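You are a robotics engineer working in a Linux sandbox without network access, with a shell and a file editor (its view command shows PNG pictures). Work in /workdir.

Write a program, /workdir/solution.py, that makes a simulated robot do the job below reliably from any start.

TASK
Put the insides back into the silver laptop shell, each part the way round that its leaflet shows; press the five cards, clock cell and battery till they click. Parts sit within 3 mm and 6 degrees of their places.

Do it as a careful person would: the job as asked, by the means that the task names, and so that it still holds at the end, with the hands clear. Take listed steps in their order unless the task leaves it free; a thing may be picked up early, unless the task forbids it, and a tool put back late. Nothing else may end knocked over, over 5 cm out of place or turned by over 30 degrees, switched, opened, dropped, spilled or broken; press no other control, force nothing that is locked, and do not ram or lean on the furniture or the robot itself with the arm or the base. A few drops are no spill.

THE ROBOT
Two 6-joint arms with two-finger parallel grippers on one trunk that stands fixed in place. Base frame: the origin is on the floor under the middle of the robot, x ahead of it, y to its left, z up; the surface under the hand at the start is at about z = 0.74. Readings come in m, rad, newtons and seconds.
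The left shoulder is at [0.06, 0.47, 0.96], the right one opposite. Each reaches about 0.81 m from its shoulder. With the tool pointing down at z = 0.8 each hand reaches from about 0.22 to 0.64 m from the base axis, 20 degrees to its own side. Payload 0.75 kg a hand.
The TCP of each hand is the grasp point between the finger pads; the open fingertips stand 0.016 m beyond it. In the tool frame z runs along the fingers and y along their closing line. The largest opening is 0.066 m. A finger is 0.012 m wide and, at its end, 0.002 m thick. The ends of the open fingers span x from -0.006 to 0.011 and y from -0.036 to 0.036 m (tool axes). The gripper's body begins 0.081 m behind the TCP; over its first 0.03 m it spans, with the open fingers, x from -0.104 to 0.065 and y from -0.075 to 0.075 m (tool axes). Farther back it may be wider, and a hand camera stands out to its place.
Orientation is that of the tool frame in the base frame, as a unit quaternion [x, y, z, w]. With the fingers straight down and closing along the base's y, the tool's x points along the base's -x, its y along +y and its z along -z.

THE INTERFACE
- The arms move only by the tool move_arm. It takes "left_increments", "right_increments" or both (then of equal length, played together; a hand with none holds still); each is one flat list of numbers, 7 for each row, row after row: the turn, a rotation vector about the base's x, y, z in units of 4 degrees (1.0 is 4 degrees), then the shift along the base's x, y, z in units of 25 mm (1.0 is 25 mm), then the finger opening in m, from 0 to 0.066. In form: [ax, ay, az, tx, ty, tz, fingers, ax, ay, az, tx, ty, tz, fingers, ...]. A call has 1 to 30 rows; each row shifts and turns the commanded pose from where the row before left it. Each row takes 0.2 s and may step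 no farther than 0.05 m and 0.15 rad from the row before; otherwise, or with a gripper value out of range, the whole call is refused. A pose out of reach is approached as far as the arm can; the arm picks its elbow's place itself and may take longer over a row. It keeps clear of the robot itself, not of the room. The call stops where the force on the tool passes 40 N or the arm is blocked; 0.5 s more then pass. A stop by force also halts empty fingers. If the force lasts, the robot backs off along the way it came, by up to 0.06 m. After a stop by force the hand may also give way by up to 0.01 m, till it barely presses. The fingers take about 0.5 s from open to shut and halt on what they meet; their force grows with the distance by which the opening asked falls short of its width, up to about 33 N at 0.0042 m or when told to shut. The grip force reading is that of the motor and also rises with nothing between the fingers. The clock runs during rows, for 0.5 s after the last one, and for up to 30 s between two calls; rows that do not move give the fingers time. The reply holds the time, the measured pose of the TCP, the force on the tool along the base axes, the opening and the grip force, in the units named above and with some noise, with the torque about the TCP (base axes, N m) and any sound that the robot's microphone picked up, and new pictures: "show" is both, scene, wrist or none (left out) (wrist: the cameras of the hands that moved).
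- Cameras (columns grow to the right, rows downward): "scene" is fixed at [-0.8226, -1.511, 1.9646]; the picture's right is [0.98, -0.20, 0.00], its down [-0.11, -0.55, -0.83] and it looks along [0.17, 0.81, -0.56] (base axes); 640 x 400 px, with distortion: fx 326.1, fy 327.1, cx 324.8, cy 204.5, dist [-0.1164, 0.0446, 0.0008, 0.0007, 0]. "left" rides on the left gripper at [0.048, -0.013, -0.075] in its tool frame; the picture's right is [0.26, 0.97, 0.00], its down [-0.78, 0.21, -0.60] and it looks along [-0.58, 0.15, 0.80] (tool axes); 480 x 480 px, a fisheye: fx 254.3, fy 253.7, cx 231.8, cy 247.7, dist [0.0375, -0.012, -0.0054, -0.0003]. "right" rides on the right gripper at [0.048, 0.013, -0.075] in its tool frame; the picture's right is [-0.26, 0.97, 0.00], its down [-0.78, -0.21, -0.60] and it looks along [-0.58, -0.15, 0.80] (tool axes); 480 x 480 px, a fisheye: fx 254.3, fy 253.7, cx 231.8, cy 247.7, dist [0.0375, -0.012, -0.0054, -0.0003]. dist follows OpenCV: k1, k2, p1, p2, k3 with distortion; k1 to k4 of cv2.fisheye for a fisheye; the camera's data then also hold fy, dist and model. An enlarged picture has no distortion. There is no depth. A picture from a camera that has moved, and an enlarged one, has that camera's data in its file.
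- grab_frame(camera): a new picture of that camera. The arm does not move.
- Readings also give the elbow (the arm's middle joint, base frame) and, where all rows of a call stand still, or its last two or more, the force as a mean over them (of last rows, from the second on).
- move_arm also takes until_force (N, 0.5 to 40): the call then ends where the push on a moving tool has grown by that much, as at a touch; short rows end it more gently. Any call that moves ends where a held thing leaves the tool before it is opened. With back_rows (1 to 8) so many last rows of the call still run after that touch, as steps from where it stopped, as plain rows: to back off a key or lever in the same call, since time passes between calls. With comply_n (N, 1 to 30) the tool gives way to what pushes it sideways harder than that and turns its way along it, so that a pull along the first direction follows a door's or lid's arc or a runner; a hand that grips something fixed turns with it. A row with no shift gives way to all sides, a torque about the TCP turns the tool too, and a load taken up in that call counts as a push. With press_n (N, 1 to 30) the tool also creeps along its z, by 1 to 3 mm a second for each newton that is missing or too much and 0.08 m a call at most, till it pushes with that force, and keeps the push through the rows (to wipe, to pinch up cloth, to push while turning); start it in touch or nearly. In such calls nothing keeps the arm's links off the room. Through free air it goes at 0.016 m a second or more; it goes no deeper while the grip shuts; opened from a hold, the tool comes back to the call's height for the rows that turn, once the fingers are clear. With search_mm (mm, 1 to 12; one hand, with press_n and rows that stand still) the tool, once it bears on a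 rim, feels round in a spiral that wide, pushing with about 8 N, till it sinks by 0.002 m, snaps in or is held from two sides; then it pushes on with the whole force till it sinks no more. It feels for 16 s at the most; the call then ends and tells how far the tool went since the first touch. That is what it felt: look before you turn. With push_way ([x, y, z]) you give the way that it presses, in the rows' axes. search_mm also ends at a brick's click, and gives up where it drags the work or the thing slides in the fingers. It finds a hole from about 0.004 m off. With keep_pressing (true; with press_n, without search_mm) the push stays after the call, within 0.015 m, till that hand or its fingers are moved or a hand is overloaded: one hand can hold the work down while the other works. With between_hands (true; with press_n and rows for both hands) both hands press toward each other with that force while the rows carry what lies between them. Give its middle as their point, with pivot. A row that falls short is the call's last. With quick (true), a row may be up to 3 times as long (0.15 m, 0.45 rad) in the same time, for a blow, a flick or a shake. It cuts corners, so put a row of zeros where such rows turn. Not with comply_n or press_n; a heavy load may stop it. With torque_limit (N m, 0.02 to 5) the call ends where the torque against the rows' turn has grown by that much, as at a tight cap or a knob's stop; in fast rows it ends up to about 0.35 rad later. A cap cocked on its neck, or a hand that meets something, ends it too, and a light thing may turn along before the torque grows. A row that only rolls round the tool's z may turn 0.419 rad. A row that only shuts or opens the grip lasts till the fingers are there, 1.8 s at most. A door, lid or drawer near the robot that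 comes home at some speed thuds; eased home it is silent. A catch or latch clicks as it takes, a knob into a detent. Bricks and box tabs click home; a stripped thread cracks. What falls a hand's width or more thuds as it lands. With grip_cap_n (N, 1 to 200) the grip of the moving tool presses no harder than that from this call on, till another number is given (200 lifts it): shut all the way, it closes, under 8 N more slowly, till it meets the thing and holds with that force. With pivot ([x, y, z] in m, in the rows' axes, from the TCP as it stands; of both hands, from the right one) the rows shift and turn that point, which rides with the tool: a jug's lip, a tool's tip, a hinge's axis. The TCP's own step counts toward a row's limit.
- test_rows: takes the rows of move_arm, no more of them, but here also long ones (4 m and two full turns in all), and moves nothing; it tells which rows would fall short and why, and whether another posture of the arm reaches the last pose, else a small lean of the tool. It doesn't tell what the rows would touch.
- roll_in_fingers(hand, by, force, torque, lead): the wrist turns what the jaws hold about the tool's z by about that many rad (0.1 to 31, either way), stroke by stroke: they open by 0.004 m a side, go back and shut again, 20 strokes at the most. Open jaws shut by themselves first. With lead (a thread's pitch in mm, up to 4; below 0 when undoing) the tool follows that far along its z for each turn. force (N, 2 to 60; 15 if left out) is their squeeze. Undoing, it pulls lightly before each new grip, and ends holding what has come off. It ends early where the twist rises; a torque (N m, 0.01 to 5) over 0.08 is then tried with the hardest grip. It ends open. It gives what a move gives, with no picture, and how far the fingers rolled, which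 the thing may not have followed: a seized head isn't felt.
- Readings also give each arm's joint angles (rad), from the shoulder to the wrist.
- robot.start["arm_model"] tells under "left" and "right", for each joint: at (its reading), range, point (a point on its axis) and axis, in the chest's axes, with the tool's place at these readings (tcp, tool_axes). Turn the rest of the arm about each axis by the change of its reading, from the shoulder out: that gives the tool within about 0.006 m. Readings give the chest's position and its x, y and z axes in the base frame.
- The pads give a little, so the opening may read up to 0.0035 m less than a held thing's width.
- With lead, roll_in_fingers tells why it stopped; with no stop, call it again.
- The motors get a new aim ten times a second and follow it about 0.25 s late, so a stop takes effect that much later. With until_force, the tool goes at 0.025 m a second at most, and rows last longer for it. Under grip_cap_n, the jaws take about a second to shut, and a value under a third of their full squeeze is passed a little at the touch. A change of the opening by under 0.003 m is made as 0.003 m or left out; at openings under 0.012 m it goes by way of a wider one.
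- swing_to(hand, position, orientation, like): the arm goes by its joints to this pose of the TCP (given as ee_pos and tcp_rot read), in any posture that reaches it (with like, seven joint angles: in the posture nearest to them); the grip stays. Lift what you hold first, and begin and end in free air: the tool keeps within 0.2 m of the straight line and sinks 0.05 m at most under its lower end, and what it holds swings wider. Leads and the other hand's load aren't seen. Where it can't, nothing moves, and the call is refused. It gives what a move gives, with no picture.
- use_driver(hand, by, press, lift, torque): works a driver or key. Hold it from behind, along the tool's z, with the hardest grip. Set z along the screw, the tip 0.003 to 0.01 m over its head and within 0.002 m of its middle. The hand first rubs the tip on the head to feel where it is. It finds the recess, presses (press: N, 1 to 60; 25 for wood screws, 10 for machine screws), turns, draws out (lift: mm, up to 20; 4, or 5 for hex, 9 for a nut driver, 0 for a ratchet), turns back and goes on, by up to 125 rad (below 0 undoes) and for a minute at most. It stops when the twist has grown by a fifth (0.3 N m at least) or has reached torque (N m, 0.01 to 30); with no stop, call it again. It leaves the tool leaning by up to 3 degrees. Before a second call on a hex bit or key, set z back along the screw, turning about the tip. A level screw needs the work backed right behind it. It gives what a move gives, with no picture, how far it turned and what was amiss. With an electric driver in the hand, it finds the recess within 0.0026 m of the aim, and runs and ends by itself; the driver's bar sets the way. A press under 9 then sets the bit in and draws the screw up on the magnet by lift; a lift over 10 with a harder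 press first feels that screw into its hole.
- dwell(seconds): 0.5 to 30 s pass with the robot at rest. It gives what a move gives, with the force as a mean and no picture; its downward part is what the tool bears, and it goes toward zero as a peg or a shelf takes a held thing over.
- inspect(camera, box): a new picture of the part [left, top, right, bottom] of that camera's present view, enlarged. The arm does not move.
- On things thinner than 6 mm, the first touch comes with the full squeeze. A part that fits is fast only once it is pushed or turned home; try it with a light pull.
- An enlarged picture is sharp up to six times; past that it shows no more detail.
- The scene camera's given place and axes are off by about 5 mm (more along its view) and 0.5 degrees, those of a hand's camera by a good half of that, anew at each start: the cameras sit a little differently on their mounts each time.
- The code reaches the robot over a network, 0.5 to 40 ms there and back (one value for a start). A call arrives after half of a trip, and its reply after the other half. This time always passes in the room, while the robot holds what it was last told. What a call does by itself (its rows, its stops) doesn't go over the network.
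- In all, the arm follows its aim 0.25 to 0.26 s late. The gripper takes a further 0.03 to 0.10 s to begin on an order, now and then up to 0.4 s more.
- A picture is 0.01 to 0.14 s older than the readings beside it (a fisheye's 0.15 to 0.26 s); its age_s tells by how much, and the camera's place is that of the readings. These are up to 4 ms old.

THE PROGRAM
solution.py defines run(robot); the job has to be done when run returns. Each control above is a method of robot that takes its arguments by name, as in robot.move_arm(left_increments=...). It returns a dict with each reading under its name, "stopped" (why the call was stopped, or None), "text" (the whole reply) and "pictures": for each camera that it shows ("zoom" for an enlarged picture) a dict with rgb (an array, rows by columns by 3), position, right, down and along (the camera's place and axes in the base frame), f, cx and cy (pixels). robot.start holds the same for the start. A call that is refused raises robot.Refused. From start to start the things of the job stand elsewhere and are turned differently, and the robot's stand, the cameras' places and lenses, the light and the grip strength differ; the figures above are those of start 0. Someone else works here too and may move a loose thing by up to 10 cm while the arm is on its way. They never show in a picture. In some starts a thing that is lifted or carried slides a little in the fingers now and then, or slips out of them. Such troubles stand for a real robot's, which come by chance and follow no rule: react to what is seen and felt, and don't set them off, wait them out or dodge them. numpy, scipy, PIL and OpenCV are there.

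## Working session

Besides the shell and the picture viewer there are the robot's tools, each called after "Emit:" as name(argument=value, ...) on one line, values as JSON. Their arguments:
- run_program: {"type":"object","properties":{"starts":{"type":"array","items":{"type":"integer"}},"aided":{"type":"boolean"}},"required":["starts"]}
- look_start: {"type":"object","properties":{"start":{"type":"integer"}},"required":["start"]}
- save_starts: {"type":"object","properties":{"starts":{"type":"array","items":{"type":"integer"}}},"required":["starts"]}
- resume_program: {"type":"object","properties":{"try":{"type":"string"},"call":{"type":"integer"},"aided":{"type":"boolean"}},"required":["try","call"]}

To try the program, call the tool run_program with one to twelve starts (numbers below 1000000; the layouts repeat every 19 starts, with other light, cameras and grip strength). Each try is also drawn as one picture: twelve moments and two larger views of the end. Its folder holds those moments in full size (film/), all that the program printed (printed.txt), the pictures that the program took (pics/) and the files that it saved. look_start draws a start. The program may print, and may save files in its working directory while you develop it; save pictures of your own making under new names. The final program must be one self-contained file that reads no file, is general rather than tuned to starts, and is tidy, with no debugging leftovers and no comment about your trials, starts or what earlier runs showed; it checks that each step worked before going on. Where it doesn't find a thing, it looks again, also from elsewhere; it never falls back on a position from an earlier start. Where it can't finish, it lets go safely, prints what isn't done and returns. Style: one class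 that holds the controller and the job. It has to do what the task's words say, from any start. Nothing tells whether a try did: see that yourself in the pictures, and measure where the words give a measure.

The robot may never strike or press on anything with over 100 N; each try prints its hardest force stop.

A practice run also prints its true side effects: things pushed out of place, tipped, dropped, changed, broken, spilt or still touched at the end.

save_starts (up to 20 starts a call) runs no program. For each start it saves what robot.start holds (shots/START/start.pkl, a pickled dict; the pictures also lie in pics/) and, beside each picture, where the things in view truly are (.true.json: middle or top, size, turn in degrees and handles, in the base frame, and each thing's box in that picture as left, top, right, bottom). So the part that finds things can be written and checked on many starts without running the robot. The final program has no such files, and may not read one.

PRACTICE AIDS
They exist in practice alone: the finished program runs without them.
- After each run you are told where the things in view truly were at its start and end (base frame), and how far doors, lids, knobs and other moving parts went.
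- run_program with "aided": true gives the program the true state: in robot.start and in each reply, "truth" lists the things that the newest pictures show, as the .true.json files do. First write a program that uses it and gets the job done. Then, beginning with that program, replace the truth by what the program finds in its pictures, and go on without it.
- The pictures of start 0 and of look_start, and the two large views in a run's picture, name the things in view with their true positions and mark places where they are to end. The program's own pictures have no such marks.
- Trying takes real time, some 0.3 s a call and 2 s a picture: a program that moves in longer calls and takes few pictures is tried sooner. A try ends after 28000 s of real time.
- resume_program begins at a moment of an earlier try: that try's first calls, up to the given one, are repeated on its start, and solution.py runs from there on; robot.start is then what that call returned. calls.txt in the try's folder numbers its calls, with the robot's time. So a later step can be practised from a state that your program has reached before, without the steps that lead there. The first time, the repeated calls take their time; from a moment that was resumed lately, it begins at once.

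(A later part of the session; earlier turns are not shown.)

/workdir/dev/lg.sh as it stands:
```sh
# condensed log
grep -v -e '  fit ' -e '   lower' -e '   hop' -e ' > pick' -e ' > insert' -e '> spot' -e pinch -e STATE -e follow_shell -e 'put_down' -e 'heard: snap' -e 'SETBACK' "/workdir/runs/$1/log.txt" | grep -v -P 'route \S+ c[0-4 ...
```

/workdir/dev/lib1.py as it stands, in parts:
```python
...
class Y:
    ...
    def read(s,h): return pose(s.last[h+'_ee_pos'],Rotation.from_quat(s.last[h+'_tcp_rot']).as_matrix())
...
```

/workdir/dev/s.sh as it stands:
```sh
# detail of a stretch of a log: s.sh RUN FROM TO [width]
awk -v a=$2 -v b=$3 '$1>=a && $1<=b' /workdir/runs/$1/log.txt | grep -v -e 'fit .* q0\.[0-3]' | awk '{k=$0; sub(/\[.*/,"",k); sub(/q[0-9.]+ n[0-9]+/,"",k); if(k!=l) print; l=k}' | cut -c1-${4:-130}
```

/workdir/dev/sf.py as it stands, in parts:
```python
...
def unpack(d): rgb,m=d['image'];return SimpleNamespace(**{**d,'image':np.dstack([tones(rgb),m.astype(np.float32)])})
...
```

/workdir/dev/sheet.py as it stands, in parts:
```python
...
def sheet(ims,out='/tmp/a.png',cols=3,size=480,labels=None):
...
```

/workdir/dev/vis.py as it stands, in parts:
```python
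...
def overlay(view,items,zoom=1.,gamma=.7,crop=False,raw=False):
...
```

Emit:
run_program(starts=[1,3,13,14,15,16,17], aided=true)

```text
start 1: the program ran to its end; ended at 1444 s after 789 calls; force stops 0; side effects: none; picture: runs/057_start1/film.png
truly, at the start (base frame, m): silver laptop shell middle [0.458, 0.088, 0.749], turned -91.0 degrees; blue main board middle [0.364, 0.393, 0.748], turned -89.0 degrees; black blower middle [0.284, 0.584, 0.745], turned -66.0 degrees; disk caddy middle [0.399, 0.586, 0.745], turned -6.0 degrees; slim disc drive middle [0.333, -0.215, 0.747], turned -113.0 degrees; card reader middle [0.367, -0.371, 0.744], turned 65.0 degrees; small port board middle [0.279, 0.043, 0.744], turned -32.0 degrees; yellow charging jack middle [0.483, -0.424, 0.747], turned 19.0 degrees; small speaker middle [0.713, 0.453, 0.746], turned -111.0 degrees; left lid hinge middle [0.637, 0.234, 0.766], turned -125.0 degrees; small speaker middle [0.73, -0.309, 0.746], turned 174.0 degrees; right lid hinge middle [0.777, 0.435, 0.766], turned -67.0 degrees; copper heat pipe middle [0.683, 0.33, 0.743], turned 18.0 degrees; dual core chip middle [0.568, -0.368, 0.755], turned 1.0 degrees; long battery block middle [0.65, 0.07, 0.749], turned -93.0 degrees; memory card middle [0.564, -0.172, 0.754], turned -89.0 degrees
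truly, at the end (base frame, m): silver laptop shell middle [0.458, 0.088, 0.749], turned -91.0 degrees; blue main board middle [0.434, 0.111, 0.756], turned -91.0 degrees; black blower middle [0.284, 0.584, 0.745], turned -66.0 degrees; disk caddy middle [0.399, 0.586, 0.745], turned -6.0 degrees; slim disc drive middle [0.333, -0.215, 0.747], turned -113.0 degrees; card reader middle [0.367, -0.371, 0.744], turned 65.0 degrees; small port board middle [0.279, 0.043, 0.744], turned -32.0 degrees; yellow charging jack middle [0.348, -0.045, 0.751], turned -91.0 degrees; small speaker middle [0.713, 0.453, 0.746], turned -111.0 degrees; left lid hinge middle [0.637, 0.234, 0.766], turned -125.0 degrees; small speaker middle [0.73, -0.309, 0.746], turned 174.0 degrees; right lid hinge middle [0.777, 0.435, 0.766], turned -67.0 degrees; copper heat pipe middle [0.683, 0.33, 0.743], turned 18.0 degrees; long battery block middle [0.65, 0.07, 0.749], turned -93.0 degrees; radio card middle [0.472, -0.173, 0.754], turned -89.0 degrees; modem card middle [0.372, 0.154, 0.754], turned -91.0 degrees
t=1444 NOT DONE: [('blower', 'its turn did not come'), ('chip', 'it was not found'), ('pipe', 'its turn did not come'), ('memory', 'it would not go into its place'), ('memory', 'its turn did not come'), ('radio', 'its turn did not come'), ('storage', 'its turn did not come'), ('port', 'its turn did not come'), ('reader', 'its turn did not come'), ('caddy', 'its turn did not come'), ('drive', 'its turn did not come'), ('speaker', 'its turn did not come'), ('speaker', 'its turn did not come'), ('battery', 'its turn did not come'), ('hinge', 'its turn did not come'), ('hinge', 'its turn did not come')]

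start 3: the program ran to its end; ended at 1388 s after 777 calls; force stops 0; side effects: none; picture: runs/057_start3/film.png
truly, at the start (base frame, m): silver laptop shell middle [0.363, 0.001, 0.749], turned -93.0 degrees; blue main board middle [0.299, 0.289, 0.748], turned -90.0 degrees; black blower middle [0.259, 0.488, 0.745], turned -36.0 degrees; disk caddy middle [0.384, 0.432, 0.745], turned -99.0 degrees; slim disc drive middle [0.294, -0.334, 0.747], turned -104.0 degrees; card reader middle [0.273, -0.478, 0.744], turned 129.0 degrees; small port board middle [0.638, -0.456, 0.744], turned 59.0 degrees; yellow charging jack middle [0.307, -0.228, 0.747], turned -102.0 degrees; small speaker middle [0.654, 0.263, 0.746], turned 102.0 degrees; left lid hinge middle [0.563, 0.481, 0.766], turned 0.0 degrees; small speaker middle [0.535, -0.172, 0.746], turned -170.0 degrees; right lid hinge middle [0.688, 0.348, 0.766], turned -163.0 degrees; copper heat pipe middle [0.489, 0.28, 0.746], turned -97.0 degrees; dual core chip middle [0.531, -0.464, 0.755], turned -2.0 degrees; long battery block middle [0.558, 0.025, 0.749], turned -79.0 degrees; memory card middle [0.538, -0.268, 0.754], turned -92.0 degrees
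truly, at the end (base frame, m): silver laptop shell middle [0.36, 0.004, 0.749], turned -93.0 degrees; blue main board middle [0.336, 0.028, 0.756], turned -93.0 degrees; black blower middle [0.278, 0.476, 0.745], turned 60.0 degrees; disk caddy middle [0.384, 0.432, 0.745], turned -99.0 degrees; slim disc drive middle [0.32, -0.364, 0.747], turned -102.0 degrees; card reader middle [0.263, -0.083, 0.748], turned -93.0 degrees; yellow charging jack middle [0.291, -0.228, 0.747], turned -102.0 degrees; small speaker middle [0.463, 0.12, 0.75], turned 87.0 degrees; left lid hinge middle [0.563, 0.481, 0.766], turned 0.0 degrees; small speaker middle [0.627, -0.475, 0.746], turned -33.0 degrees; right lid hinge middle [0.688, 0.348, 0.766], turned -163.0 degrees; copper heat pipe middle [0.489, 0.28, 0.746], turned -97.0 degrees; dual core chip middle [0.531, -0.464, 0.755], turned -2.0 degrees; long battery block middle [0.558, 0.025, 0.749], turned -79.0 degrees; memory card middle [0.538, -0.268, 0.754], turned -92.0 degrees; memory card middle [0.536, -0.333, 0.754], turned 88.0 degrees
t=1388 NOT DONE: [('blower', 'it was not found'), ('jack', 'its turn did not come'), ('chip', 'its turn did not come'), ('pipe', 'its turn did not come'), ('memory', 'its turn did not come'), ('memory', 'its turn did not come'), ('cell', 'its turn did not come'), ('modem', 'its turn did not come'), ('radio', 'it was not found'), ('caddy', 'its turn did not come'), ('drive', 'its turn did not come'), ('speaker', 'its turn did not come'), ('battery', 'its turn did not come'), ('hinge', 'its turn did not come'), ('hinge', 'its turn did not come')]

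start 13: the program ran to its end; ended at 3406 s after 1801 calls; force stops 0; side effects: none; picture: runs/057_start13/film.png
truly, at the start (base frame, m): silver laptop shell middle [0.365, 0.094, 0.749], turned -93.0 degrees; blue main board middle [0.365, 0.399, 0.748], turned -88.0 degrees; black blower middle [0.23, 0.606, 0.745], turned -101.0 degrees; disk caddy middle [0.368, 0.551, 0.745], turned -86.0 degrees; slim disc drive middle [0.289, -0.22, 0.747], turned -109.0 degrees; card reader middle [0.255, -0.388, 0.744], turned -39.0 degrees; small port board middle [0.342, -0.373, 0.744], turned -101.0 degrees; yellow charging jack middle [0.622, -0.403, 0.747], turned 106.0 degrees; small speaker middle [0.539, 0.168, 0.746], turned 3.0 degrees; left lid hinge middle [0.724, 0.394, 0.766], turned -167.0 degrees; small speaker middle [0.539, -0.073, 0.746], turned -25.0 degrees; right lid hinge middle [0.576, 0.264, 0.766], turned 90.0 degrees; copper heat pipe middle [0.524, 0.461, 0.753], turned -87.0 degrees; dual core chip middle [0.525, -0.385, 0.755], turned -3.0 degrees; long battery block middle [0.614, 0.081, 0.749], turned -95.0 degrees; memory card middle [0.534, -0.19, 0.754], turned -93.0 degrees
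truly, at the end (base frame, m): silver laptop shell middle [0.349, -0.064, 0.749], turned -89.0 degrees; blue main board middle [0.324, -0.043, 0.756], turned -89.0 degrees; black blower middle [0.227, 0.683, 0.745], turned -97.0 degrees; disk caddy middle [0.281, 0.077, 0.749], turned -89.0 degrees; slim disc drive middle [0.352, -0.186, 0.751], turned -89.0 degrees; card reader middle [0.259, -0.158, 0.748], turned -89.0 degrees; small port board middle [0.259, -0.23, 0.748], turned -89.0 degrees; yellow charging jack middle [0.243, -0.202, 0.751], turned -89.0 degrees; small speaker middle [0.444, 0.059, 0.75], turned 91.0 degrees; left lid hinge middle [0.447, -0.225, 0.776], turned 91.0 degrees; small speaker middle [0.447, -0.186, 0.75], turned 91.0 degrees; right lid hinge middle [0.523, 0.295, 0.752], turned 84.0 degrees; copper heat pipe middle [0.524, 0.461, 0.753], turned -87.0 degrees; dual core chip middle [0.381, -0.007, 0.753], turned -89.0 degrees; long battery block middle [0.444, -0.063, 0.753], turned -89.0 degrees; memory card middle [0.284, -0.093, 0.754], turned -89.0 degrees
WATCHDOG
t=3406 NOT DONE: [('blower', 'it was not found'), ('pipe', 'its turn did not come'), ('hinge', 'it would not go into its place')]

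start 14: the program ran to its end; ended at 3181 s after 1574 calls; force stops 0; side effects: lap rest was pushed out of place; picture: runs/057_start14/film.png
truly, at the start (base frame, m): silver laptop shell middle [0.432, -0.032, 0.749], turned -90.0 degrees; blue main board middle [0.322, 0.279, 0.748], turned -89.0 degrees; black blower middle [0.233, 0.424, 0.745], turned 159.0 degrees; disk caddy middle [0.351, 0.476, 0.745], turned 139.0 degrees; slim disc drive middle [0.321, -0.359, 0.747], turned -88.0 degrees; card reader middle [0.288, -0.474, 0.744], turned -90.0 degrees; small port board middle [0.22, -0.419, 0.744], turned 177.0 degrees; yellow charging jack middle [0.446, -0.522, 0.747], turned 15.0 degrees; left lid hinge middle [0.617, 0.198, 0.766], turned 89.0 degrees; small speaker middle [0.61, -0.274, 0.746], turned -174.0 degrees; right lid hinge middle [0.609, 0.399, 0.766], turned -106.0 degrees; copper heat pipe middle [0.576, 0.288, 0.751], turned 169.0 degrees; dual core chip middle [0.531, -0.458, 0.755], turned 0.0 degrees; long battery block middle [0.609, -0.012, 0.749], turned 81.0 degrees; memory card middle [0.531, -0.262, 0.754], turned -90.0 degrees; memory card middle [0.531, -0.327, 0.754], turned 90.0 degrees
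truly, at the end (base frame, m): silver laptop shell middle [0.464, 0.144, 0.749], turned -110.0 degrees; blue main board middle [0.448, 0.174, 0.756], turned -110.0 degrees; black blower middle [0.538, 0.253, 0.749], turned -110.0 degrees; disk caddy middle [0.451, 0.301, 0.749], turned -110.0 degrees; slim disc drive middle [0.423, 0.03, 0.751], turned -110.0 degrees; card reader middle [0.346, 0.09, 0.748], turned -110.0 degrees; small port board middle [0.321, 0.022, 0.748], turned -110.0 degrees; yellow charging jack middle [0.315, 0.053, 0.751], turned -110.0 degrees; left lid hinge middle [0.611, 0.262, 0.776], turned -111.0 degrees; small speaker middle [0.511, -0.004, 0.75], turned -111.0 degrees; right lid hinge middle [0.499, -0.04, 0.776], turned -110.0 degrees; copper heat pipe middle [0.531, 0.238, 0.752], turned -109.0 degrees; dual core chip middle [0.513, 0.187, 0.753], turned -110.0 degrees; long battery block middle [0.609, -0.012, 0.749], turned 81.0 degrees; memory card middle [0.475, 0.111, 0.754], turned -110.0 degrees; memory card middle [0.392, 0.141, 0.754], turned -110.0 degrees
Not done: the battery (there is no way to bring it to its place).
t=3181 NOT DONE: [('battery', 'there is no way to bring it to its place')]

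start 15: the program ran to its end; ended at 2230 s after 1224 calls; force stops 0; side effects: none; picture: runs/057_start15/film.png
truly, at the start (base frame, m): silver laptop shell middle [0.379, 0.088, 0.749], turned -93.0 degrees; blue main board middle [0.298, 0.38, 0.748], turned -86.0 degrees; black blower middle [0.266, 0.545, 0.745], turned 82.0 degrees; disk caddy middle [0.376, 0.555, 0.745], turned -30.0 degrees; slim disc drive middle [0.301, -0.201, 0.747], turned -91.0 degrees; card reader middle [0.273, -0.359, 0.744], turned 26.0 degrees; small port board middle [0.204, 0.001, 0.744], turned 75.0 degrees; yellow charging jack middle [0.22, -0.425, 0.747], turned -14.0 degrees; small speaker middle [0.537, 0.564, 0.746], turned -77.0 degrees; left lid hinge middle [0.672, 0.416, 0.766], turned -68.0 degrees; small speaker middle [0.599, -0.099, 0.746], turned -169.0 degrees; right lid hinge middle [0.601, 0.334, 0.766], turned 59.0 degrees; copper heat pipe middle [0.507, 0.383, 0.75], turned 106.0 degrees; long battery block middle [0.574, 0.159, 0.749], turned -104.0 degrees; memory card middle [0.526, -0.165, 0.754], turned -92.0 degrees; memory card middle [0.524, -0.23, 0.754], turned 88.0 degrees
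truly, at the end (base frame, m): silver laptop shell middle [0.379, 0.089, 0.749], turned -93.0 degrees; blue main board middle [0.355, 0.112, 0.756], turned -93.0 degrees; black blower middle [0.418, 0.214, 0.749], turned -93.0 degrees; disk caddy middle [0.32, 0.234, 0.749], turned -93.0 degrees; slim disc drive middle [0.375, -0.032, 0.751], turned -93.0 degrees; small port board middle [0.279, -0.071, 0.748], turned -93.0 degrees; small speaker middle [0.481, 0.206, 0.75], turned -93.0 degrees; left lid hinge middle [0.483, 0.244, 0.776], turned -92.0 degrees; small speaker middle [0.469, -0.038, 0.75], turned 87.0 degrees; right lid hinge middle [0.468, -0.076, 0.776], turned -93.0 degrees; copper heat pipe middle [0.416, 0.198, 0.752], turned -93.0 degrees; long battery block middle [0.474, 0.084, 0.753], turned -93.0 degrees; memory card middle [0.4, 0.06, 0.754], turned -93.0 degrees; memory card middle [0.312, 0.064, 0.754], turned -93.0 degrees; radio card middle [0.341, 0.154, 0.754], turned -93.0 degrees; pink cooler rest middle [0.507, 0.428, 0.748], turned -93.0 degrees
t=2230 NOT DONE: []

start 16: the program ran to its end; ended at 2901 s after 1716 calls; force stops 1, the hardest at 40 N; side effects: none; picture: runs/057_start16/film.png
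truly, at the start (base frame, m): silver laptop shell middle [0.384, 0.104, 0.749], turned -94.0 degrees; blue main board middle [0.295, 0.39, 0.748], turned -89.0 degrees; black blower middle [0.225, 0.514, 0.745], turned -4.0 degrees; disk caddy middle [0.331, 0.585, 0.745], turned 79.0 degrees; slim disc drive middle [0.298, -0.196, 0.747], turned -100.0 degrees; card reader middle [0.275, -0.397, 0.744], turned 46.0 degrees; small port board middle [0.277, -0.312, 0.744], turned 122.0 degrees; yellow charging jack middle [0.196, -0.214, 0.747], turned -75.0 degrees; small speaker middle [0.595, 0.539, 0.746], turned 30.0 degrees; left lid hinge middle [0.606, 0.429, 0.766], turned -26.0 degrees; small speaker middle [0.659, -0.255, 0.746], turned -139.0 degrees; right lid hinge middle [0.593, 0.289, 0.766], turned -6.0 degrees; copper heat pipe middle [0.503, 0.449, 0.753], turned -88.0 degrees; dual core chip middle [0.518, -0.372, 0.755], turned 0.0 degrees; long battery block middle [0.605, 0.042, 0.749], turned -84.0 degrees; memory card middle [0.517, -0.176, 0.754], turned -90.0 degrees
truly, at the end (base frame, m): silver laptop shell middle [0.384, 0.105, 0.749], turned -95.0 degrees; blue main board middle [0.361, 0.129, 0.756], turned -95.0 degrees; black blower middle [0.426, 0.23, 0.749], turned -94.0 degrees; disk caddy middle [0.331, 0.253, 0.749], turned -95.0 degrees; slim disc drive middle [0.376, -0.016, 0.751], turned -95.0 degrees; card reader middle [0.284, 0.021, 0.748], turned -95.0 degrees; small port board middle [0.278, -0.051, 0.748], turned -95.0 degrees; left lid hinge middle [0.493, 0.258, 0.776], turned -95.0 degrees; small speaker middle [0.469, -0.024, 0.75], turned -95.0 degrees; right lid hinge middle [0.467, -0.063, 0.776],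 turned -95.0 degrees; copper heat pipe middle [0.425, 0.213, 0.752], turned -95.0 degrees; long battery block middle [0.479, 0.097, 0.753], turned -95.0 degrees; memory card middle [0.316, 0.083, 0.754], turned -95.0 degrees; memory card middle [0.404, 0.076, 0.754], turned -95.0 degrees; radio card middle [0.348, 0.172, 0.754], turned -94.0 degrees; pink cooler rest middle [0.504, 0.447, 0.748], turned -89.0 degrees
t=2901 NOT DONE: []

start 17: the program ran to its end; ended at 2413 s after 1308 calls; force stops 0; side effects: none; picture: runs/057_start17/film.png
truly, at the start (base frame, m): silver laptop shell middle [0.347, 0.046, 0.749], turned -94.0 degrees; blue main board middle [0.305, 0.342, 0.748], turned -94.0 degrees; black blower middle [0.256, 0.556, 0.745], turned -148.0 degrees; disk caddy middle [0.378, 0.511, 0.745], turned 72.0 degrees; slim disc drive middle [0.275, -0.262, 0.747], turned -155.0 degrees; card reader middle [0.357, -0.46, 0.744], turned 11.0 degrees; small port board middle [0.365, -0.391, 0.744], turned -2.0 degrees; yellow charging jack middle [0.601, -0.236, 0.747], turned -93.0 degrees; small speaker middle [0.625, 0.361, 0.746], turned -112.0 degrees; left lid hinge middle [0.567, 0.204, 0.766], turned 87.0 degrees; small speaker middle [0.591, -0.095, 0.746], turned -82.0 degrees; right lid hinge middle [0.693, 0.267, 0.766], turned -2.0 degrees; copper heat pipe middle [0.497, 0.392, 0.753], turned -90.0 degrees; dual core chip middle [0.535, -0.385, 0.755], turned 2.0 degrees; long battery block middle [0.55, 0.049, 0.749], turned -106.0 degrees; memory card middle [0.528, -0.189, 0.754], turned -88.0 degrees
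truly, at the end (base frame, m): silver laptop shell middle [0.349, 0.058, 0.749], turned -95.0 degrees; blue main board middle [0.326, 0.082, 0.756], turned -95.0 degrees; black blower middle [0.392, 0.182, 0.749], turned -95.0 degrees; disk caddy middle [0.296, 0.206, 0.749], turned -95.0 degrees; slim disc drive middle [0.34, -0.063, 0.751], turned -95.0 degrees; small port board middle [0.242, -0.097, 0.748], turned -95.0 degrees; small speaker middle [0.456, 0.171, 0.75], turned -95.0 degrees; left lid hinge middle [0.46, 0.21, 0.776], turned -96.0 degrees; small speaker middle [0.434, -0.072, 0.75], turned -95.0 degrees; right lid hinge middle [0.43, -0.112, 0.776], turned -95.0 degrees; copper heat pipe middle [0.39, 0.166, 0.752], turned -95.0 degrees; dual core chip middle [0.386, 0.112, 0.753], turned -95.0 degrees; long battery block middle [0.443, 0.049, 0.753], turned -95.0 degrees; memory card middle [0.281, 0.037, 0.754], turned -95.0 degrees; memory card middle [0.369, 0.029, 0.754], turned -95.0 degrees; storage card middle [0.382, 0.071, 0.754], turned -95.0 degrees
t=2413 NOT DONE: []
```

```bash
cd /workdir; bash dev/lg.sh 057_start1 170 | grep -v -e 'inspect .* True' -e 'press .* True' | head -90
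```

```text
0 START 1
0  > calibrate
44  > sweep
82   at [480.6 -426.3 1.0 | 0.0 0.0 19.0] ([0.483, -0.424, 0.747], 19.0, 0)
82 DEVFLIP !jack
82    route fallen jack c1.2 right w16 tip[-0.7  0.   6.9] lean36 
91  > tip_over right
98    marking 0.99 yellow
98    examine jack False q0.32 [656.5 -372.0 1.5 | -0.5 -0.8 58.5] [([0.655, -0.364, 0.746], 149.0, 90)]
100    marking 0.06 yellow
100    examine endwise jack True q0.89 [654.6 -368.7 8.6 | -1.2 -0.1 58.4] [([0.655, -0.364, 0.746], 149.0, 90)]
100    route endwise jack c4.5 right w14 tip[-0.  -0.4  5.5] lean18 RELAY [298.2 -328.8 1.1 | 0.0 0.0 -61.6] 
115    marking 0.07 yellow
115    examine jack False q0.46 [294.4 -328.1 -9.4 | 2.5 -1.0 -61.8] [([0.297, -0.33, 0.746], 145.0, 90)]
117    marking 0.07 yellow
117    examine sidelong jack True q1.00 [295.1 -330.4 3.9 | -0.3 -0.0 29.0] [([0.297, -0.33, 0.746], 145.0, 90)]
117    route sidelong jack c0.9 right w16 tip[-0.7  0.   6.9] lean36 
132  > tip_over right
139    marking 1.31 yellow
139    examine jack False q0.41 [298.5 -331.9 0.7 | 0.6 0.9 -61.2] [([0.301, -0.332, 0.747], -61.0, 0)]
141    marking 1.30 yellow
141    examine fallen jack False q0.52 [297.2 -331.1 1.6 | 0.6 1.1 -151.2] [([0.301, -0.332, 0.747], -61.0, 0)]
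145    marking 1.35 yellow
145    examine jack True q1.00 [299.2 -332.5 0.5 | 1.4 -0.4 -61.2] [([0.301, -0.332, 0.747], -61.0, 0)]
145   at [299.2 -332.5 0.5 | 1.4 -0.4 -61.2] ([0.301, -0.332, 0.747], -61.0, 0)
145   at [299.2 -332.5 0.5 | 1.4 -0.4 -61.2] ([0.301, -0.332, 0.747], -61.0, 0)
145   at [299.2 -332.5 0.5 | 1.4 -0.4 -61.2] ([0.301, -0.332, 0.747], -61.0, 0)
186   at [366.9 392.3 0.1 | -0.2 -0.2 -88.9] ([0.364, 0.393, 0.748], -89.0, 0) ([0.279, 0.043, 0.744], -32.0, 0)
217   at [566.3 -370.5 14.6 | 0.3 0.1 0.8] ([0.568, -0.368, 0.755], 1.0, 0)
217 DEVFLIP !chip
217    route fallen chip c0.7 right w35 tip[-0.  -4.8  2.6] lean36 
226  > tip_over right
234    marking 0.52 green
234    examine chip False q0.19 [664.6 -362.5 1.2 | -0.5 -0.0 147.5] [([0.654, -0.379, 0.742], 149.0, 180)]
236    marking 0.68 green
236    examine fallen chip False q0.33 [659.0 -371.0 2.0 | 0.4 -0.8 58.0] [([0.654, -0.379, 0.742], 149.0, 180)]
240    marking 0.65 green
240    examine fallen chip False q0.99 [651.3 -383.0 2.0 | -0.8 3.1 148.2] [([0.654, -0.379, 0.742], 149.0, 180)]
244    marking 0.67 green
244    examine fallen chip False q0.99 [651.4 -383.3 1.7 | -1.4 -0.1 58.1] [([0.654, -0.379, 0.742], 149.0, 180)]
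244  > sweep
283    marking 0.63 green
283    examine fallen chip False q0.86 [651.8 -383.3 1.2 | -1.2 0.4 -121.7] [([0.654, -0.379, 0.742], 149.0, 180)]
283 LETGO RuntimeError: it was not found
287   at [563.9 -174.4 13.4 | 0.0 0.3 -89.2] ([0.564, -0.172, 0.754], -89.0, 0)
287 DEVFLIP !memory
287    route fallen memory c0.2 right w30 tip[ -0.  -21.9   2.6] lean36 
297  > tip_over right
304    marking 0.39 green
304    examine memory False q0.10 [665.6 -266.0 1.0 | -0.4 0.4 58.5] [([0.649, -0.296, 0.741], 149.0, 180)]
306    marking 0.39 green
306    examine fallen memory False q0.01 [667.1 -267.3 1.1 | 0.0 -0.0 58.5] [([0.649, -0.296, 0.741], 149.0, 180)]
310    marking 0.07 green
310    examine fallen memory True q0.61 [647.0 -298.8 1.3 | 0.9 3.5 149.3] [([0.649, -0.296, 0.741], 149.0, 180)]
310    route fallen memory c0.2 right w30 tip[-0.  21.9  2.6] lean36 
323  > tip_over right
331    marking 0.67 green
331    examine memory False q0.14 [665.8 -360.5 1.0 | -0.0 0.1 57.2] [([0.652, -0.377, 0.745], -33.0, 0)]
333    marking 1.17 green
333    examine fallen memory False q0.16 [660.2 -364.7 0.7 | 0.2 -0.1 57.0] [([0.652, -0.377, 0.745], -33.0, 0)]
337    marking 1.18 green
337    examine memory True q0.95 [649.9 -380.4 4.0 | 0.1 -0.1 -33.0] [([0.652, -0.377, 0.745], -33.0, 0)]
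337   at [649.9 -380.4 4.0 | 0.1 -0.1 -33.0] ([0.652, -0.377, 0.745], -33.0, 0)
337   at [649.9 -380.4 4.0 | 0.1 -0.1 -33.0] ([0.652, -0.377, 0.745], -33.0, 0)
337    route memory c8.0 right w30 tip[-0.   0.9  0.7] lean12 RELAY [276.1 -58.2 1.1 | 0.0 -0.0 178.4] 
350    route memory c7.5 right w30 tip[ 1.4  0.4 -1.4] lean12 RELAY [276.1 -58.2 1.1 | 0.0 -0.0 178.4] 
359    marking 1.22 green
359    examine memory True q0.92 [275.3 -59.6 5.3 | 0.3 -0.1 178.6] [([0.275, -0.06, 0.745], 179.0, 0)]
359   at [275.3 -59.6 5.3 | 0.3 -0.1 178.6] ([0.275, -0.06, 0.745], 179.0, 0)
376    route memory c7.3 left w30 tip[ 1.8 -0.7 -1.8] lean12 RELAY [376.8 329.2 1.1 | 0.0 -0.0 88.4] 
384    marking 1.20 green
384    examine memory True q0.90 [375.4 329.4 4.9 | -0.6 0.7 88.1] [([0.372, 0.33, 0.745], 88.0, 0)]
384   at [375.4 329.4 4.9 | -0.6 0.7 88.1] ([0.372, 0.33, 0.745], 88.0, 0)
398    route memory c7.3 left w30 tip[-0.1 -0.7 -0.5] lean11 RELAY [376.8 329.2 1.1 | 0.0 -0.0 88.4] 
406    marking 1.20 green
406    examine memory True q0.87 [375.6 329.2 5.1 | -0.3 0.0 87.3] [([0.373, 0.33, 0.745], 88.0, 0)]
406   at [375.6 329.2 5.1 | -0.3 0.0 87.3] ([0.373, 0.33, 0.745], 88.0, 0)
422    route memory c7.3 left w30 tip[ 0.7  2.  -1.4] lean12 RELAY [376.8 329.2 1.1 | 0.0 -0.0 88.4] 
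431    marking 1.19 green
431    examine memory True q0.90 [375.4 328.4 4.9 | -0.3 -0.3 88.8] [([0.372, 0.33, 0.745], 89.0, 0)]
431   at [375.4 328.4 4.9 | -0.3 -0.3 88.8] ([0.372, 0.33, 0.745], 89.0, 0)
441    route memory c7.3 left w30 tip[ 0.8 -1.1 -2.2] lean11 RELAY [376.8 329.2 1.1 | 0.0 -0.0 58.4] 
449    marking 1.20 green
449    examine memory True q0.88 [376.7 328.5 5.0 | -0.3 0.8 58.2] [([0.374, 0.33, 0.745], 59.0, 0)]
449   at [376.7 328.5 5.0 | -0.3 0.8 58.2] ([0.374, 0.33, 0.745], 59.0, 0)
466    route memory c7.3 left w30 tip[ 0.8 -0.3 -1.6] lean12 RELAY [283.5 211.7 1.1 | 0.0 0.0 28.4] 
474    marking 1.23 green
474    examine memory True q0.90 [283.5 212.1 5.1 | 0.1 1.1 28.8] [([0.281, 0.212, 0.745], 29.0, 0)]
474   at [283.5 212.1 5.1 | 0.1 1.1 28.8] ([0.281, 0.212, 0.745], 29.0, 0)
487    route memory c7.3 left w30 tip[ 0.8  1.2 -1.1] lean12 RELAY [283.5 211.7 1.1 | 0.0 0.0 28.4] 
```

```bash
cd /workdir && bash dev/lg.sh 057_start3 150 | grep -v -e 'inspect .* True' -e 'press .* True' | head -100; cat dev/sf.py
```

```text
0 START 3
0  > calibrate
44  > sweep
82   at [250.8 488.5 1.2 | -0.0 0.5 -35.4] ([0.259, 0.488, 0.745], -36.0, 0)
82 DEVFLIP !blower
82    route fallen blower c1.0 left w60 tip[20.   0.   6.5] lean30 
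97  > tip_over left
104    marking 0.76 black
104    examine blower False q0.11 [255.3 451.2 0.8 | 0.3 0.1 -119.7] [([0.278, 0.476, 0.745], 60.0, 180)]
106    marking 0.73 black
106    examine fallen blower False q0.30 [257.7 455.9 0.4 | 0.2 0.4 -29.6] [([0.278, 0.476, 0.745], 60.0, 180)]
110    marking 0.44 black
110    examine fallen blower False q1.00 [269.3 475.9 1.0 | 0.4 -0.1 60.5] [([0.278, 0.476, 0.745], 60.0, 180)]
114    marking 0.47 black
114    examine fallen blower False q1.00 [269.2 476.0 1.0 | 0.3 0.1 60.5] [([0.278, 0.476, 0.745], 60.0, 180)]
114  > sweep
152    marking 0.35 black
152    examine fallen blower False q1.00 [269.4 476.3 1.0 | 0.2 0.3 60.5] [([0.278, 0.476, 0.745], 60.0, 180)]
152 LETGO RuntimeError: it was not found
157   at [291.8 288.9 -0.5 | 0.0 -0.2 -89.6] ([0.299, 0.289, 0.748], -90.0, 0) ([0.638, -0.456, 0.744], 59.0, 0)
194   at [443.6 -263.5 14.1 | 0.1 0.7 -91.6]
194 DEVFLIP !radio
194    route fallen radio c0.7 right w27 tip[3.  0.  2.6] lean36 
203  > tip_over right
211    marking 0.25 green
211    examine radio False q0.14 [369.1 -450.5 1.2 | -0.7 -0.9 106.3] []
213    marking 0.43 green
213    examine fallen radio False q0.27 [367.1 -446.0 1.3 | 1.0 0.4 -164.3] []
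217  > sweep
255    marking 0.52 green
255    examine fallen radio False q0.34 [387.2 -472.8 1.6 | -0.2 -0.1 -91.6] []
255 LETGO RuntimeError: it was not found
259   at [536.0 -393.6 13.9 | 0.1 0.4 -91.6]
259 DEVFLIP !storage
259    route fallen storage c0.8 right w42 tip[-1.   0.   2.6] lean36 
266  > tip_over right
275    marking 0.59 black
275    examine storage False q0.17 [316.4 -264.5 2.4 | 0.2 0.2 -62.6] []
277    marking 0.07 black
277    examine fallen storage False q0.33 [319.1 -271.7 0.9 | 0.0 0.2 -62.6] []
281    marking 0.19 black
281    examine fallen storage True q0.76 [309.0 -251.4 4.6 | -1.0 -7.1 118.0] []
281    route fallen storage c1.7 right w42 tip[-0.8  0.   2.2] lean30 
291 LETGO RuntimeError: the fingers missed it
295    marking 0.60 black
295    examine storage False q0.13 [312.2 -249.9 2.2 | -0.5 -6.8 118.0] []
297    marking 0.60 black
297    examine fallen storage False q0.45 [311.6 -250.0 1.3 | 0.5 -5.5 118.7] []
301    marking 0.33 black
301    examine fallen storage True q0.84 [327.3 -241.0 2.7 | -4.2 4.4 -60.6] []
301    route fallen storage c1.7 right w42 tip[ 0.8 -0.   2.2] lean30 
311 LETGO RuntimeError: the fingers missed it
316    marking 0.51 black
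316    examine storage False q0.16 [326.0 -243.8 2.5 | -4.5 4.0 -61.4] []
318    marking 0.48 black
318    examine fallen storage False q0.59 [323.9 -244.8 1.8 | -2.6 3.0 -61.2] []
322    marking 0.14 black
322    examine fallen storage True q1.00 [315.9 -249.1 1.3 | 0.9 -0.1 118.8] []
322    route fallen storage c1.6 right w22 tip[-0.  -9.2  2.2] lean30 
338  > tip_over right
345    marking 0.55 black
345    examine storage False q0.14 [534.7 -89.4 1.7 | -1.5 1.6 88.5] []
347    marking 0.50 black
347    examine fallen storage False q0.10 [533.4 -86.0 0.5 | -0.2 0.2 88.1] []
351    marking 1.42 black
351    examine storage True q1.00 [533.7 -113.6 2.0 | 1.7 0.5 178.1] []
351   at [533.7 -113.6 2.0 | 1.7 0.5 178.1]
351   at [533.7 -113.6 2.0 | 1.7 0.5 178.1]
389    marking 1.38 black
389    examine storage True q0.98 [391.5 16.2 14.8 | -0.1 -0.2 -92.3] []
389   at [391.5 16.2 14.8 | -0.1 -0.2 -92.3]
419    marking 1.43 black
419    examine storage True q0.97 [391.2 15.3 15.4 | 0.9 0.3 -92.5] []
419   at [391.2 15.3 15.4 | 0.9 0.3 -92.5]
444    marking 1.43 black
444    examine storage True q0.97 [392.0 15.0 15.5 | 0.9 0.5 -92.8] []
444   at [392.0 15.0 15.5 | 0.9 0.5 -92.8]
472    marking 1.43 black
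472    examine storage True q0.96 [391.3 16.5 15.4 | 0.9 0.7 -92.3] []
472   at [391.3 16.5 15.4 | 0.9 0.7 -92.3]
480    route storage c7.0 left w42 tip[-0.7 -0.4 -1.1] lean-12 RELAY [399.5 239.9 0.7 | -0.0 -0.0 87.4] 
489    marking 1.39 black
489    examine storage True q0.92 [399.7 239.7 2.1 | 1.2 -1.3 87.5] []
489   at [399.7 239.7 2.1 | 1.2 -1.3 87.5]
516    marking 1.44 black
516    examine storage True q0.97 [388.2 17.5 15.7 | 0.4 0.5 -92.4] []
516   at [388.2 17.5 15.7 | 0.4 0.5 -92.4]
531 LETGO RuntimeError: the board is not where it was
557   at [636.9 -452.9 1.3 | -0.9 -0.2 59.0] ([0.638, -0.456, 0.744], 59.0, 0)
557 DEVFLIP !port
557    route fallen port c0.9 right w42 tip[-1.4 -0.   6.9] lean36 
571 DEVFAIL the fingers missed it
571 LETGO RuntimeError: the fingers missed it
575    marking 1.19 green
575    examine port True q0.90 [635.4 -451.5 1.3 | -1.8 -0.6 59.3] [([0.636, -0.455, 0.744], 59.0, 0)]
575   at [635.4 -451.5 1.3 | -1.8 -0.6 59.3] ([0.636, -0.455, 0.744], 59.0, 0)
627   at [272.4 -478.1 0.8 | -1.1 -0.6 129.6] ([0.273, -0.478, 0.744], 129.0, 0)
627 DEVFLIP !reader
627    route fallen reader c0.2 right w42 tip[-18.4  -0.    6.9] lean36 
642    STOPPED stopped in row 1 (right hand): the held thing left the tool; the commanded pose is now the measured one
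exec(open('dev/sw.py').read())
def unpack(d): rgb,m=d['image'];return SimpleNamespace(**{**d,'image':np.dstack([tones(rgb),m.astype(np.float32)])})
def loadfit(r,n):
    n,_,j=str(n).partition('.');fs=sorted(glob.glob('%s/fit%04d_*.pkl'%(r,int(n))),key=lambda f:int(f.split('_')[-1][:-4]))
    N,k,V,solids,guess,P,doubt,error=pickle.load(open(fs[int(j or 0)],'rb'));return SimpleNamespace(kind=k,views=[unpack(v) for v in V],solids=solids,guess=guess,pose=P,doubt=doubt,error=error)
def lastrun(s=None): return sorted(glob.glob('runs/*_start%s'%(s or '*')))[-1]
if __name__=='__main__':
    r=sys.argv[1] if '/' in sys.argv[1] else lastrun(sys.argv[1].strip('-'));ims=[];lb=[]
    for n in sys.argv[2:]:
        f=loadfit(r,n.strip('cr'))
        for v in f.views: ims.append(overlay(v,[(f.solids,f.pose)],crop='c' in n,raw='r' in n));lb.append(n+f.kind)
    sheet(ims,cols=min(4,len(ims)),size=400 if len(ims)>3 else 480,labels=lb)
```

```bash
cd /workdir && cat > dev/sm.py <<'EOF'
# show views of markings: sm.py runs/X:240 ...
__name__='x'
exec(open('dev/sf.py').read())
ims=[];lb=[]
for a in sys.argv[1:]:
    r,n=a.split(':');N,k,V,solids,P,*_=pickle.load(open('runs/%s/mark%04d.pkl'%(r,int(n)),'rb'))
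    ims.append(overlay(unpack(V[0]),[(solids,P)],crop=False,raw=True));lb.append(a)
sheet(ims,cols=min(4,len(ims)),size=330,labels=lb)
EOF
python3 dev/sm.py 057_start1:240 057_start1:310 057_start1:117 057_start1:100 057_start3:110 057_start3:211 057_start3:322 057_start3:281; bash dev/s.sh 057_start3 281 338 150 | grep -v -e marking -e examine| head -40;  bash dev/s.sh 057_start3 351 420 150 | grep -v -e marking -e examine| head -60
```

```text
281    route fallen storage c1.7 right w42 tip[-0.8  0.   2.2] lean30 
281  > pick fallen storage
287    lower h 1.3 miss [-0.  -0.4 -1.3  5.8] bear 6.8/5.9
288    pinch gap 0.0 F 1.9
291   SETBACK in pick the fingers missed it
291   SETBACK in locate the fingers missed it
291 LETGO RuntimeError: the fingers missed it
291  > follow_shell
293      fit ? q0.94 n721 [0.1 -0.3 -0.7 | 0.0 0.0 0.1] z0.0
293 STATE storage t=622 cpu=112
299  > spot storage
299  > spot fallen storage
301    route fallen storage c1.7 right w42 tip[ 0.8 -0.   2.2] lean30 
301  > pick fallen storage
307    lower h 1.5 miss [-1.  -2.1 -1.5 -1.3] bear 6.4/5.3
308    pinch gap 5.3 F 5.1
311   SETBACK in pick the fingers missed it
311   SETBACK in locate the fingers missed it
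311 LETGO RuntimeError: the fingers missed it
312  > follow_shell
314      fit ? q0.93 n727 [0.0 0.3 -0.5 | 0.0 0.0 -0.0] z0.2
314 STATE storage t=658 cpu=114
320  > spot storage
320  > spot fallen storage
322    route fallen storage c1.6 right w22 tip[-0.  -9.2  2.2] lean30 
322  > pick fallen storage
336    lower h 0.0 miss [-0.1  0.2 -0.  -0.5] bear 7.6/4.8
337    pinch gap 21.5 F 9.7
338  > tip_over right
351   at [533.7 -113.6 2.0 | 1.7 0.5 178.1]
351    route storage c1.2 right w42 tip[-0.8  0.   0.7] lean-12 
351  > pick storage
354      fit storage q1.00 n786 [-0.4 0.1 -0.4 | -0.4 1.3 -0.0] z1.6
361    lower h -0.7 miss [0.4 0.5 0.7 3.5] bear 5.9/5.3
362    pinch gap 41.3 F 10.0
364      fit storage q0.98 n708 [-0.8 0.1 0.4 | -0.4 1.1 0.3] z21.0
364    route storage c0.6 right w42 tip[-0.5 -0.1  1.1] lean-11 
364  > insert right
366      fit storage q0.84 n601 [-0.0 0.0 0.0 | 0.4 -0.1 -0.2] z39.0
367      fit ? q0.82 n405 [0.0 -0.0 -0.6 | 0.1 -0.2 -0.0] z7.9
382    lower h 1.6 miss [-0.1 -0.1 -1.6 -3.8] bear 6.2/4.7
387      fit ? q0.93 n466 [0.1 -0.2 -0.9 | 0.0 -0.1 -0.1] z7.6
387      fit storage q0.95 n349 [-0.1 -0.1 1.8 | 0.1 -0.4 0.3] z-738.2
387    inspect storage True [-0.1 -0.1 2.0 | 0.1 1.2 0.3][-0.1 -0.1 0.0 | -0.0 0.0 0.3]
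387 STATE storage t=770 cpu=118
389   at [391.5 16.2 14.8 | -0.1 -0.2 -92.3]
389    route storage c1.2 left w42 tip[0.8 0.  0.7] lean-12 
389  > pick storage
393      fit storage q0.90 n694 [0.4 0.5 0.3 | 0.2 0.7 0.1] z15.1
397    lower h -0.5 miss [-0.2  0.7  0.5 -1.1] bear 2.6/4.7
398    pinch gap 41.3 F 9.7
400      fit storage q0.80 n635 [0.8 -0.1 0.2 | -1.0 -3.3 -0.6] z33.9
400    route storage c0.7 left w42 tip[1.1 0.1 0.3] lean-9 
400  > insert left
402      fit storage q0.92 n721 [-0.3 0.2 -0.1 | 0.3 3.1 0.1] z40.2
403      fit ? q0.89 n339 [0.8 -0.5 -0.5 | -0.0 0.1 -0.3] z8.1
412    lower h 1.7 miss [-0.9  0.2 -1.7 -6. ] bear 6.4/5.5
417      fit ? q0.94 n433 [0.1 -0.0 -0.5 | -0.0 -0.0 0.3] z8.1
417      fit storage q0.96 n315 [0.1 0.2 2.0 | 0.3 0.6 0.2] z-738.0
417    inspect storage True [0.1 0.1 2.1 | 0.7 0.9 0.2][0.1 0.1 0.0 | 0.0 -0.0 0.2]
417 STATE storage t=814 cpu=119
419   at [391.2 15.3 15.4 | 0.9 0.3 -92.5]
419    route storage c1.2 left w42 tip[0.8 0.  0.7] lean-12 
419  > pick storage
```

View /tmp/a.png

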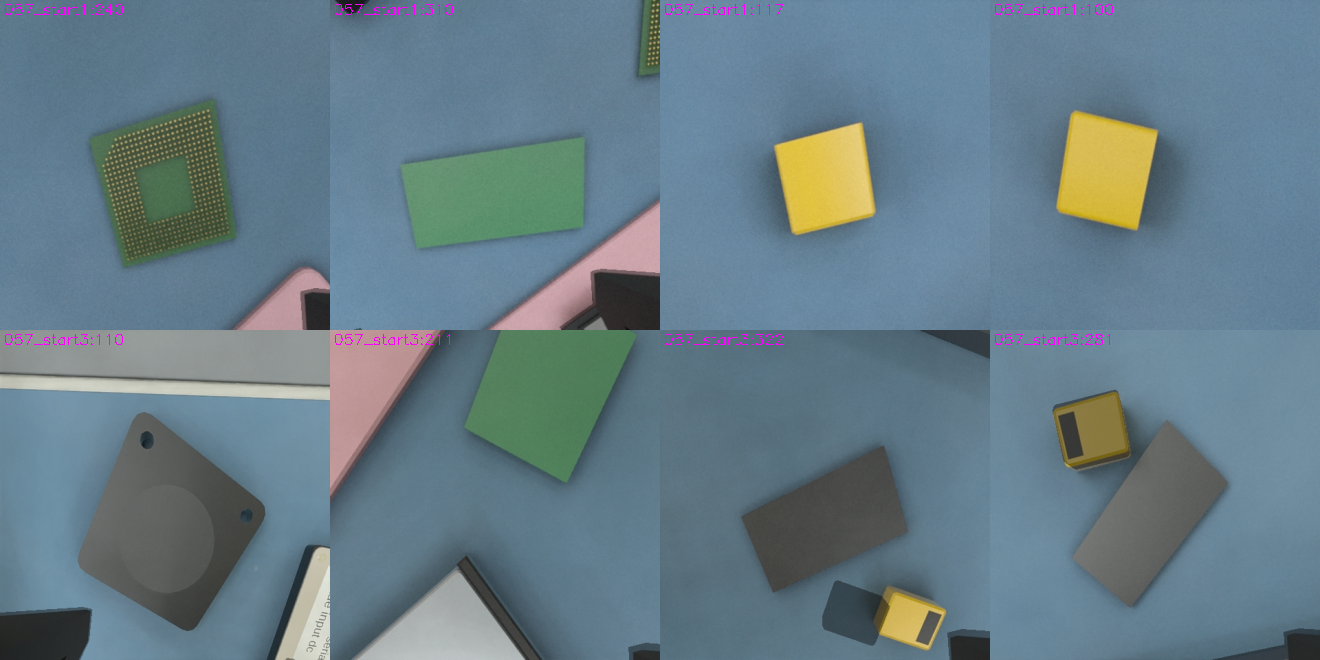

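```bash
cd /workdir && bash dev/lg.sh 057_start3 150 | grep -v -e 'inspect .* True' -e 'press .* True' -e marking | awk '$1>=557' | head -40; bash dev/s.sh 057_start3 557 571 150 | tail -6;  bash dev/s.sh 057_start3 516 556 150 | tail -22; bash dev/lg.sh 057_start1 150 | grep -v -e 'inspect .* True' -e 'press .* True'| awk '$1>=560' | head -50
```

```text
557   at [636.9 -452.9 1.3 | -0.9 -0.2 59.0] ([0.638, -0.456, 0.744], 59.0, 0)
557 DEVFLIP !port
557    route fallen port c0.9 right w42 tip[-1.4 -0.   6.9] lean36 
571 DEVFAIL the fingers missed it
571 LETGO RuntimeError: the fingers missed it
575    examine port True q0.90 [635.4 -451.5 1.3 | -1.8 -0.6 59.3] [([0.636, -0.455, 0.744], 59.0, 0)]
575   at [635.4 -451.5 1.3 | -1.8 -0.6 59.3] ([0.636, -0.455, 0.744], 59.0, 0)
627   at [272.4 -478.1 0.8 | -1.1 -0.6 129.6] ([0.273, -0.478, 0.744], 129.0, 0)
627 DEVFLIP !reader
627    route fallen reader c0.2 right w42 tip[-18.4  -0.    6.9] lean36 
642    STOPPED stopped in row 1 (right hand): the held thing left the tool; the commanded pose is now the measured one
645 DEVFAIL the fingers missed it
645 LETGO RuntimeError: the fingers missed it
648    examine reader True q0.92 [268.3 -481.1 0.4 | -1.2 -0.6 128.0] [([0.268, -0.482, 0.744], 128.0, 0)]
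648   at [268.3 -481.1 0.4 | -1.2 -0.6 128.0] ([0.268, -0.482, 0.744], 128.0, 0)
665 LETGO RuntimeError: the fingers missed it
671    examine reader True q0.92 [267.9 -480.7 0.5 | -1.5 -0.9 127.5] [([0.268, -0.481, 0.744], 127.0, 0)]
671   at [267.9 -480.7 0.5 | -1.5 -0.9 127.5] ([0.268, -0.481, 0.744], 127.0, 0)
671    route reader c4.5 right w33 tip[-7.7 -4.   3.5] lean12 RELAY [346.1 -235.1 0.7 | 0.0 -0.0 -92.6] 
716   at [531.4 -169.6 1.1 | 0.0 0.3 10.6] ([0.654, 0.263, 0.746], 102.0, 0) ([0.535, -0.172, 0.746], -170.0, 0)
716 DEVFLIP !speaker
716    route fallen speaker c0.7 right w24 tip[-0.  -9.2  6.9] lean36 
734  > tip_over right
742    examine speaker True q1.00 [649.3 265.6 2.4 | 0.1 0.3 102.1] [([0.654, 0.263, 0.746], 102.0, 0), ([0.627, -0.475, 0.746], -33.0, 180)]
742   at [649.3 265.6 2.4 | 0.1 0.3 102.1] ([0.654, 0.263, 0.746], 102.0, 0) ([0.627, -0.475, 0.746], -33.0, 180)
557  > pick fallen port
567    lower h -2.3 miss [-0.3  0.2  2.3  0.5] bear 2.1/5.9
568    pinch gap 33.3 F 12.5
571   SETBACK in pick the fingers missed it
571 DEVFAIL the fingers missed it
571 LETGO RuntimeError: the fingers missed it
518      fit storage q0.91 n702 [0.0 -0.3 -0.5 | 0.1 0.1 0.1] z15.2
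521    lower h -1.2 miss [-0.5 -0.1  1.2 -1.9] bear 2.4/5.1
522    hop miss [-0.2  0.2 -2.2 -2.5]
525    lower h -0.5 miss [-0.8 -0.1  0.5  1.1] bear 1.8/5.1
526    pinch gap 46.9 F 9.5
528      fit storage q0.87 n703 [-0.5 -0.2 0.1 | 0.3 -3.3 0.2] z30.9
528    route storage c0.7 left w42 tip[-0.7  0.2 -0.5] lean-9 
528  > insert left
530      fit storage q0.85 n681 [0.1 0.1 -0.1 | 0.0 -0.2 0.1] z41.4
531   SETBACK in register the board is not where it was
531   SETBACK in insert the board is not where it was
531 LETGO RuntimeError: the board is not where it was
531  > put_down left
543    lower h -0.1 miss [-0.1  0.   0.1  1.3] bear 4.9/4.7
546  > follow_shell
548      fit ? q0.73 n551 [-3.0 -0.4 1.0 | -0.0 -0.1 0.1] z1.7
550      fit ? q0.81 n390 [-0.4 -0.3 1.9 | -0.1 0.1 0.1] z10.5
550      fit storage q0.96 n324 [0.2 0.5 2.5 | -0.7 1.4 0.3] z-737.5
550    inspect storage True [0.2 0.5 2.5 | -0.7 1.5 0.3][0.2 0.5 0.0 | 0.0 0.0 0.3]
554    TEXT heard: snap
555    press storage True
555 STATE port t=1019 cpu=126
564   at [473.4 -303.1 13.7 | -0.0 0.0 0.0]
564 DEVFLIP !cell
564    route fallen cell c0.8 right w20 tip[-0.   1.9  2.6] lean36 
571  > tip_over right
579    marking 0.07 metal
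579    examine cell False q0.12 [661.4 -364.9 1.0 | -0.0 0.2 58.4] []
581    marking 0.08 metal
581    examine fallen cell False q0.12 [664.4 -367.7 1.0 | 0.0 0.2 58.4] []
585    marking 0.31 metal
585    examine cell False q1.00 [650.0 -380.2 -8.3 | -1.1 -0.4 0.0] []
587    marking 0.19 metal
587    examine fallen cell True q1.00 [650.2 -380.5 -8.2 | 0.2 0.3 0.0] []
587    route fallen cell c2.0 right w20 tip[ 1.6 -0.   2.2] lean30 
595  > tip_over right
603    marking 0.08 metal
603    examine cell False q0.08 [661.0 -363.7 1.1 | 0.0 -0.0 58.4] []
605    marking 0.08 metal
605    examine fallen cell False q0.08 [660.4 -363.5 1.1 | 0.0 -0.0 58.4] []
609    marking 0.82 metal
609    examine cell True q1.00 [649.9 -380.5 1.3 | -0.0 -0.4 0.0] []
609   at [649.9 -380.5 1.3 | -0.0 -0.4 0.0]
609   at [649.9 -380.5 1.3 | -0.0 -0.4 0.0]
647    TEXT heard: thud
657   at [472.5 -240.4 13.9 | 0.2 -0.3 90.8]
657 DEVFLIP !modem
657    route fallen modem c0.7 right w22 tip[-1.  -0.   2.6] lean36 
664  > tip_over right
672    marking 0.47 red
672    examine modem False q0.10 [657.2 -368.7 1.9 | -0.1 0.1 57.1] []
674    marking 0.48 red
674    examine fallen modem False q0.16 [657.0 -369.0 0.6 | -0.1 -0.0 57.2] []
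678    marking 0.15 red
678    examine fallen modem True q1.00 [646.1 -385.5 0.8 | -0.4 -0.1 57.2] []
678    route fallen modem c1.7 right w22 tip[-1.2 -0.   2.2] lean30 
698  > tip_over right
706    marking 0.44 red
706    examine modem False q0.04 [652.0 -368.2 1.3 | -0.1 -0.3 58.8] []
708    marking 0.35 red
708    examine fallen modem False q0.11 [651.1 -367.2 1.2 | -0.0 -0.2 59.5] []
712    marking 1.28 red
712    examine modem True q1.00 [645.2 -388.5 1.0 | -0.0 -0.8 6.6] []
712   at [645.2 -388.5 1.0 | -0.0 -0.8 6.6]
712   at [645.2 -388.5 1.0 | -0.0 -0.8 6.6]
712    route modem c7.3 right w22 tip[0.8 0.  0.7] lean-12 RELAY [277.1 -27.6 1.1 | 0.0 -0.0 118.3] 
733    route modem c6.9 right w22 tip[ 0.8 -0.   1.3] lean-12 RELAY [277.1 -27.6 1.1 | 0.0 -0.0 118.3] 
748    marking 1.27 red
748    examine modem True q1.00 [277.1 -28.2 2.1 | 0.0 -0.5 118.4] []
748   at [277.1 -28.2 2.1 | 0.0 -0.5 118.4]
```

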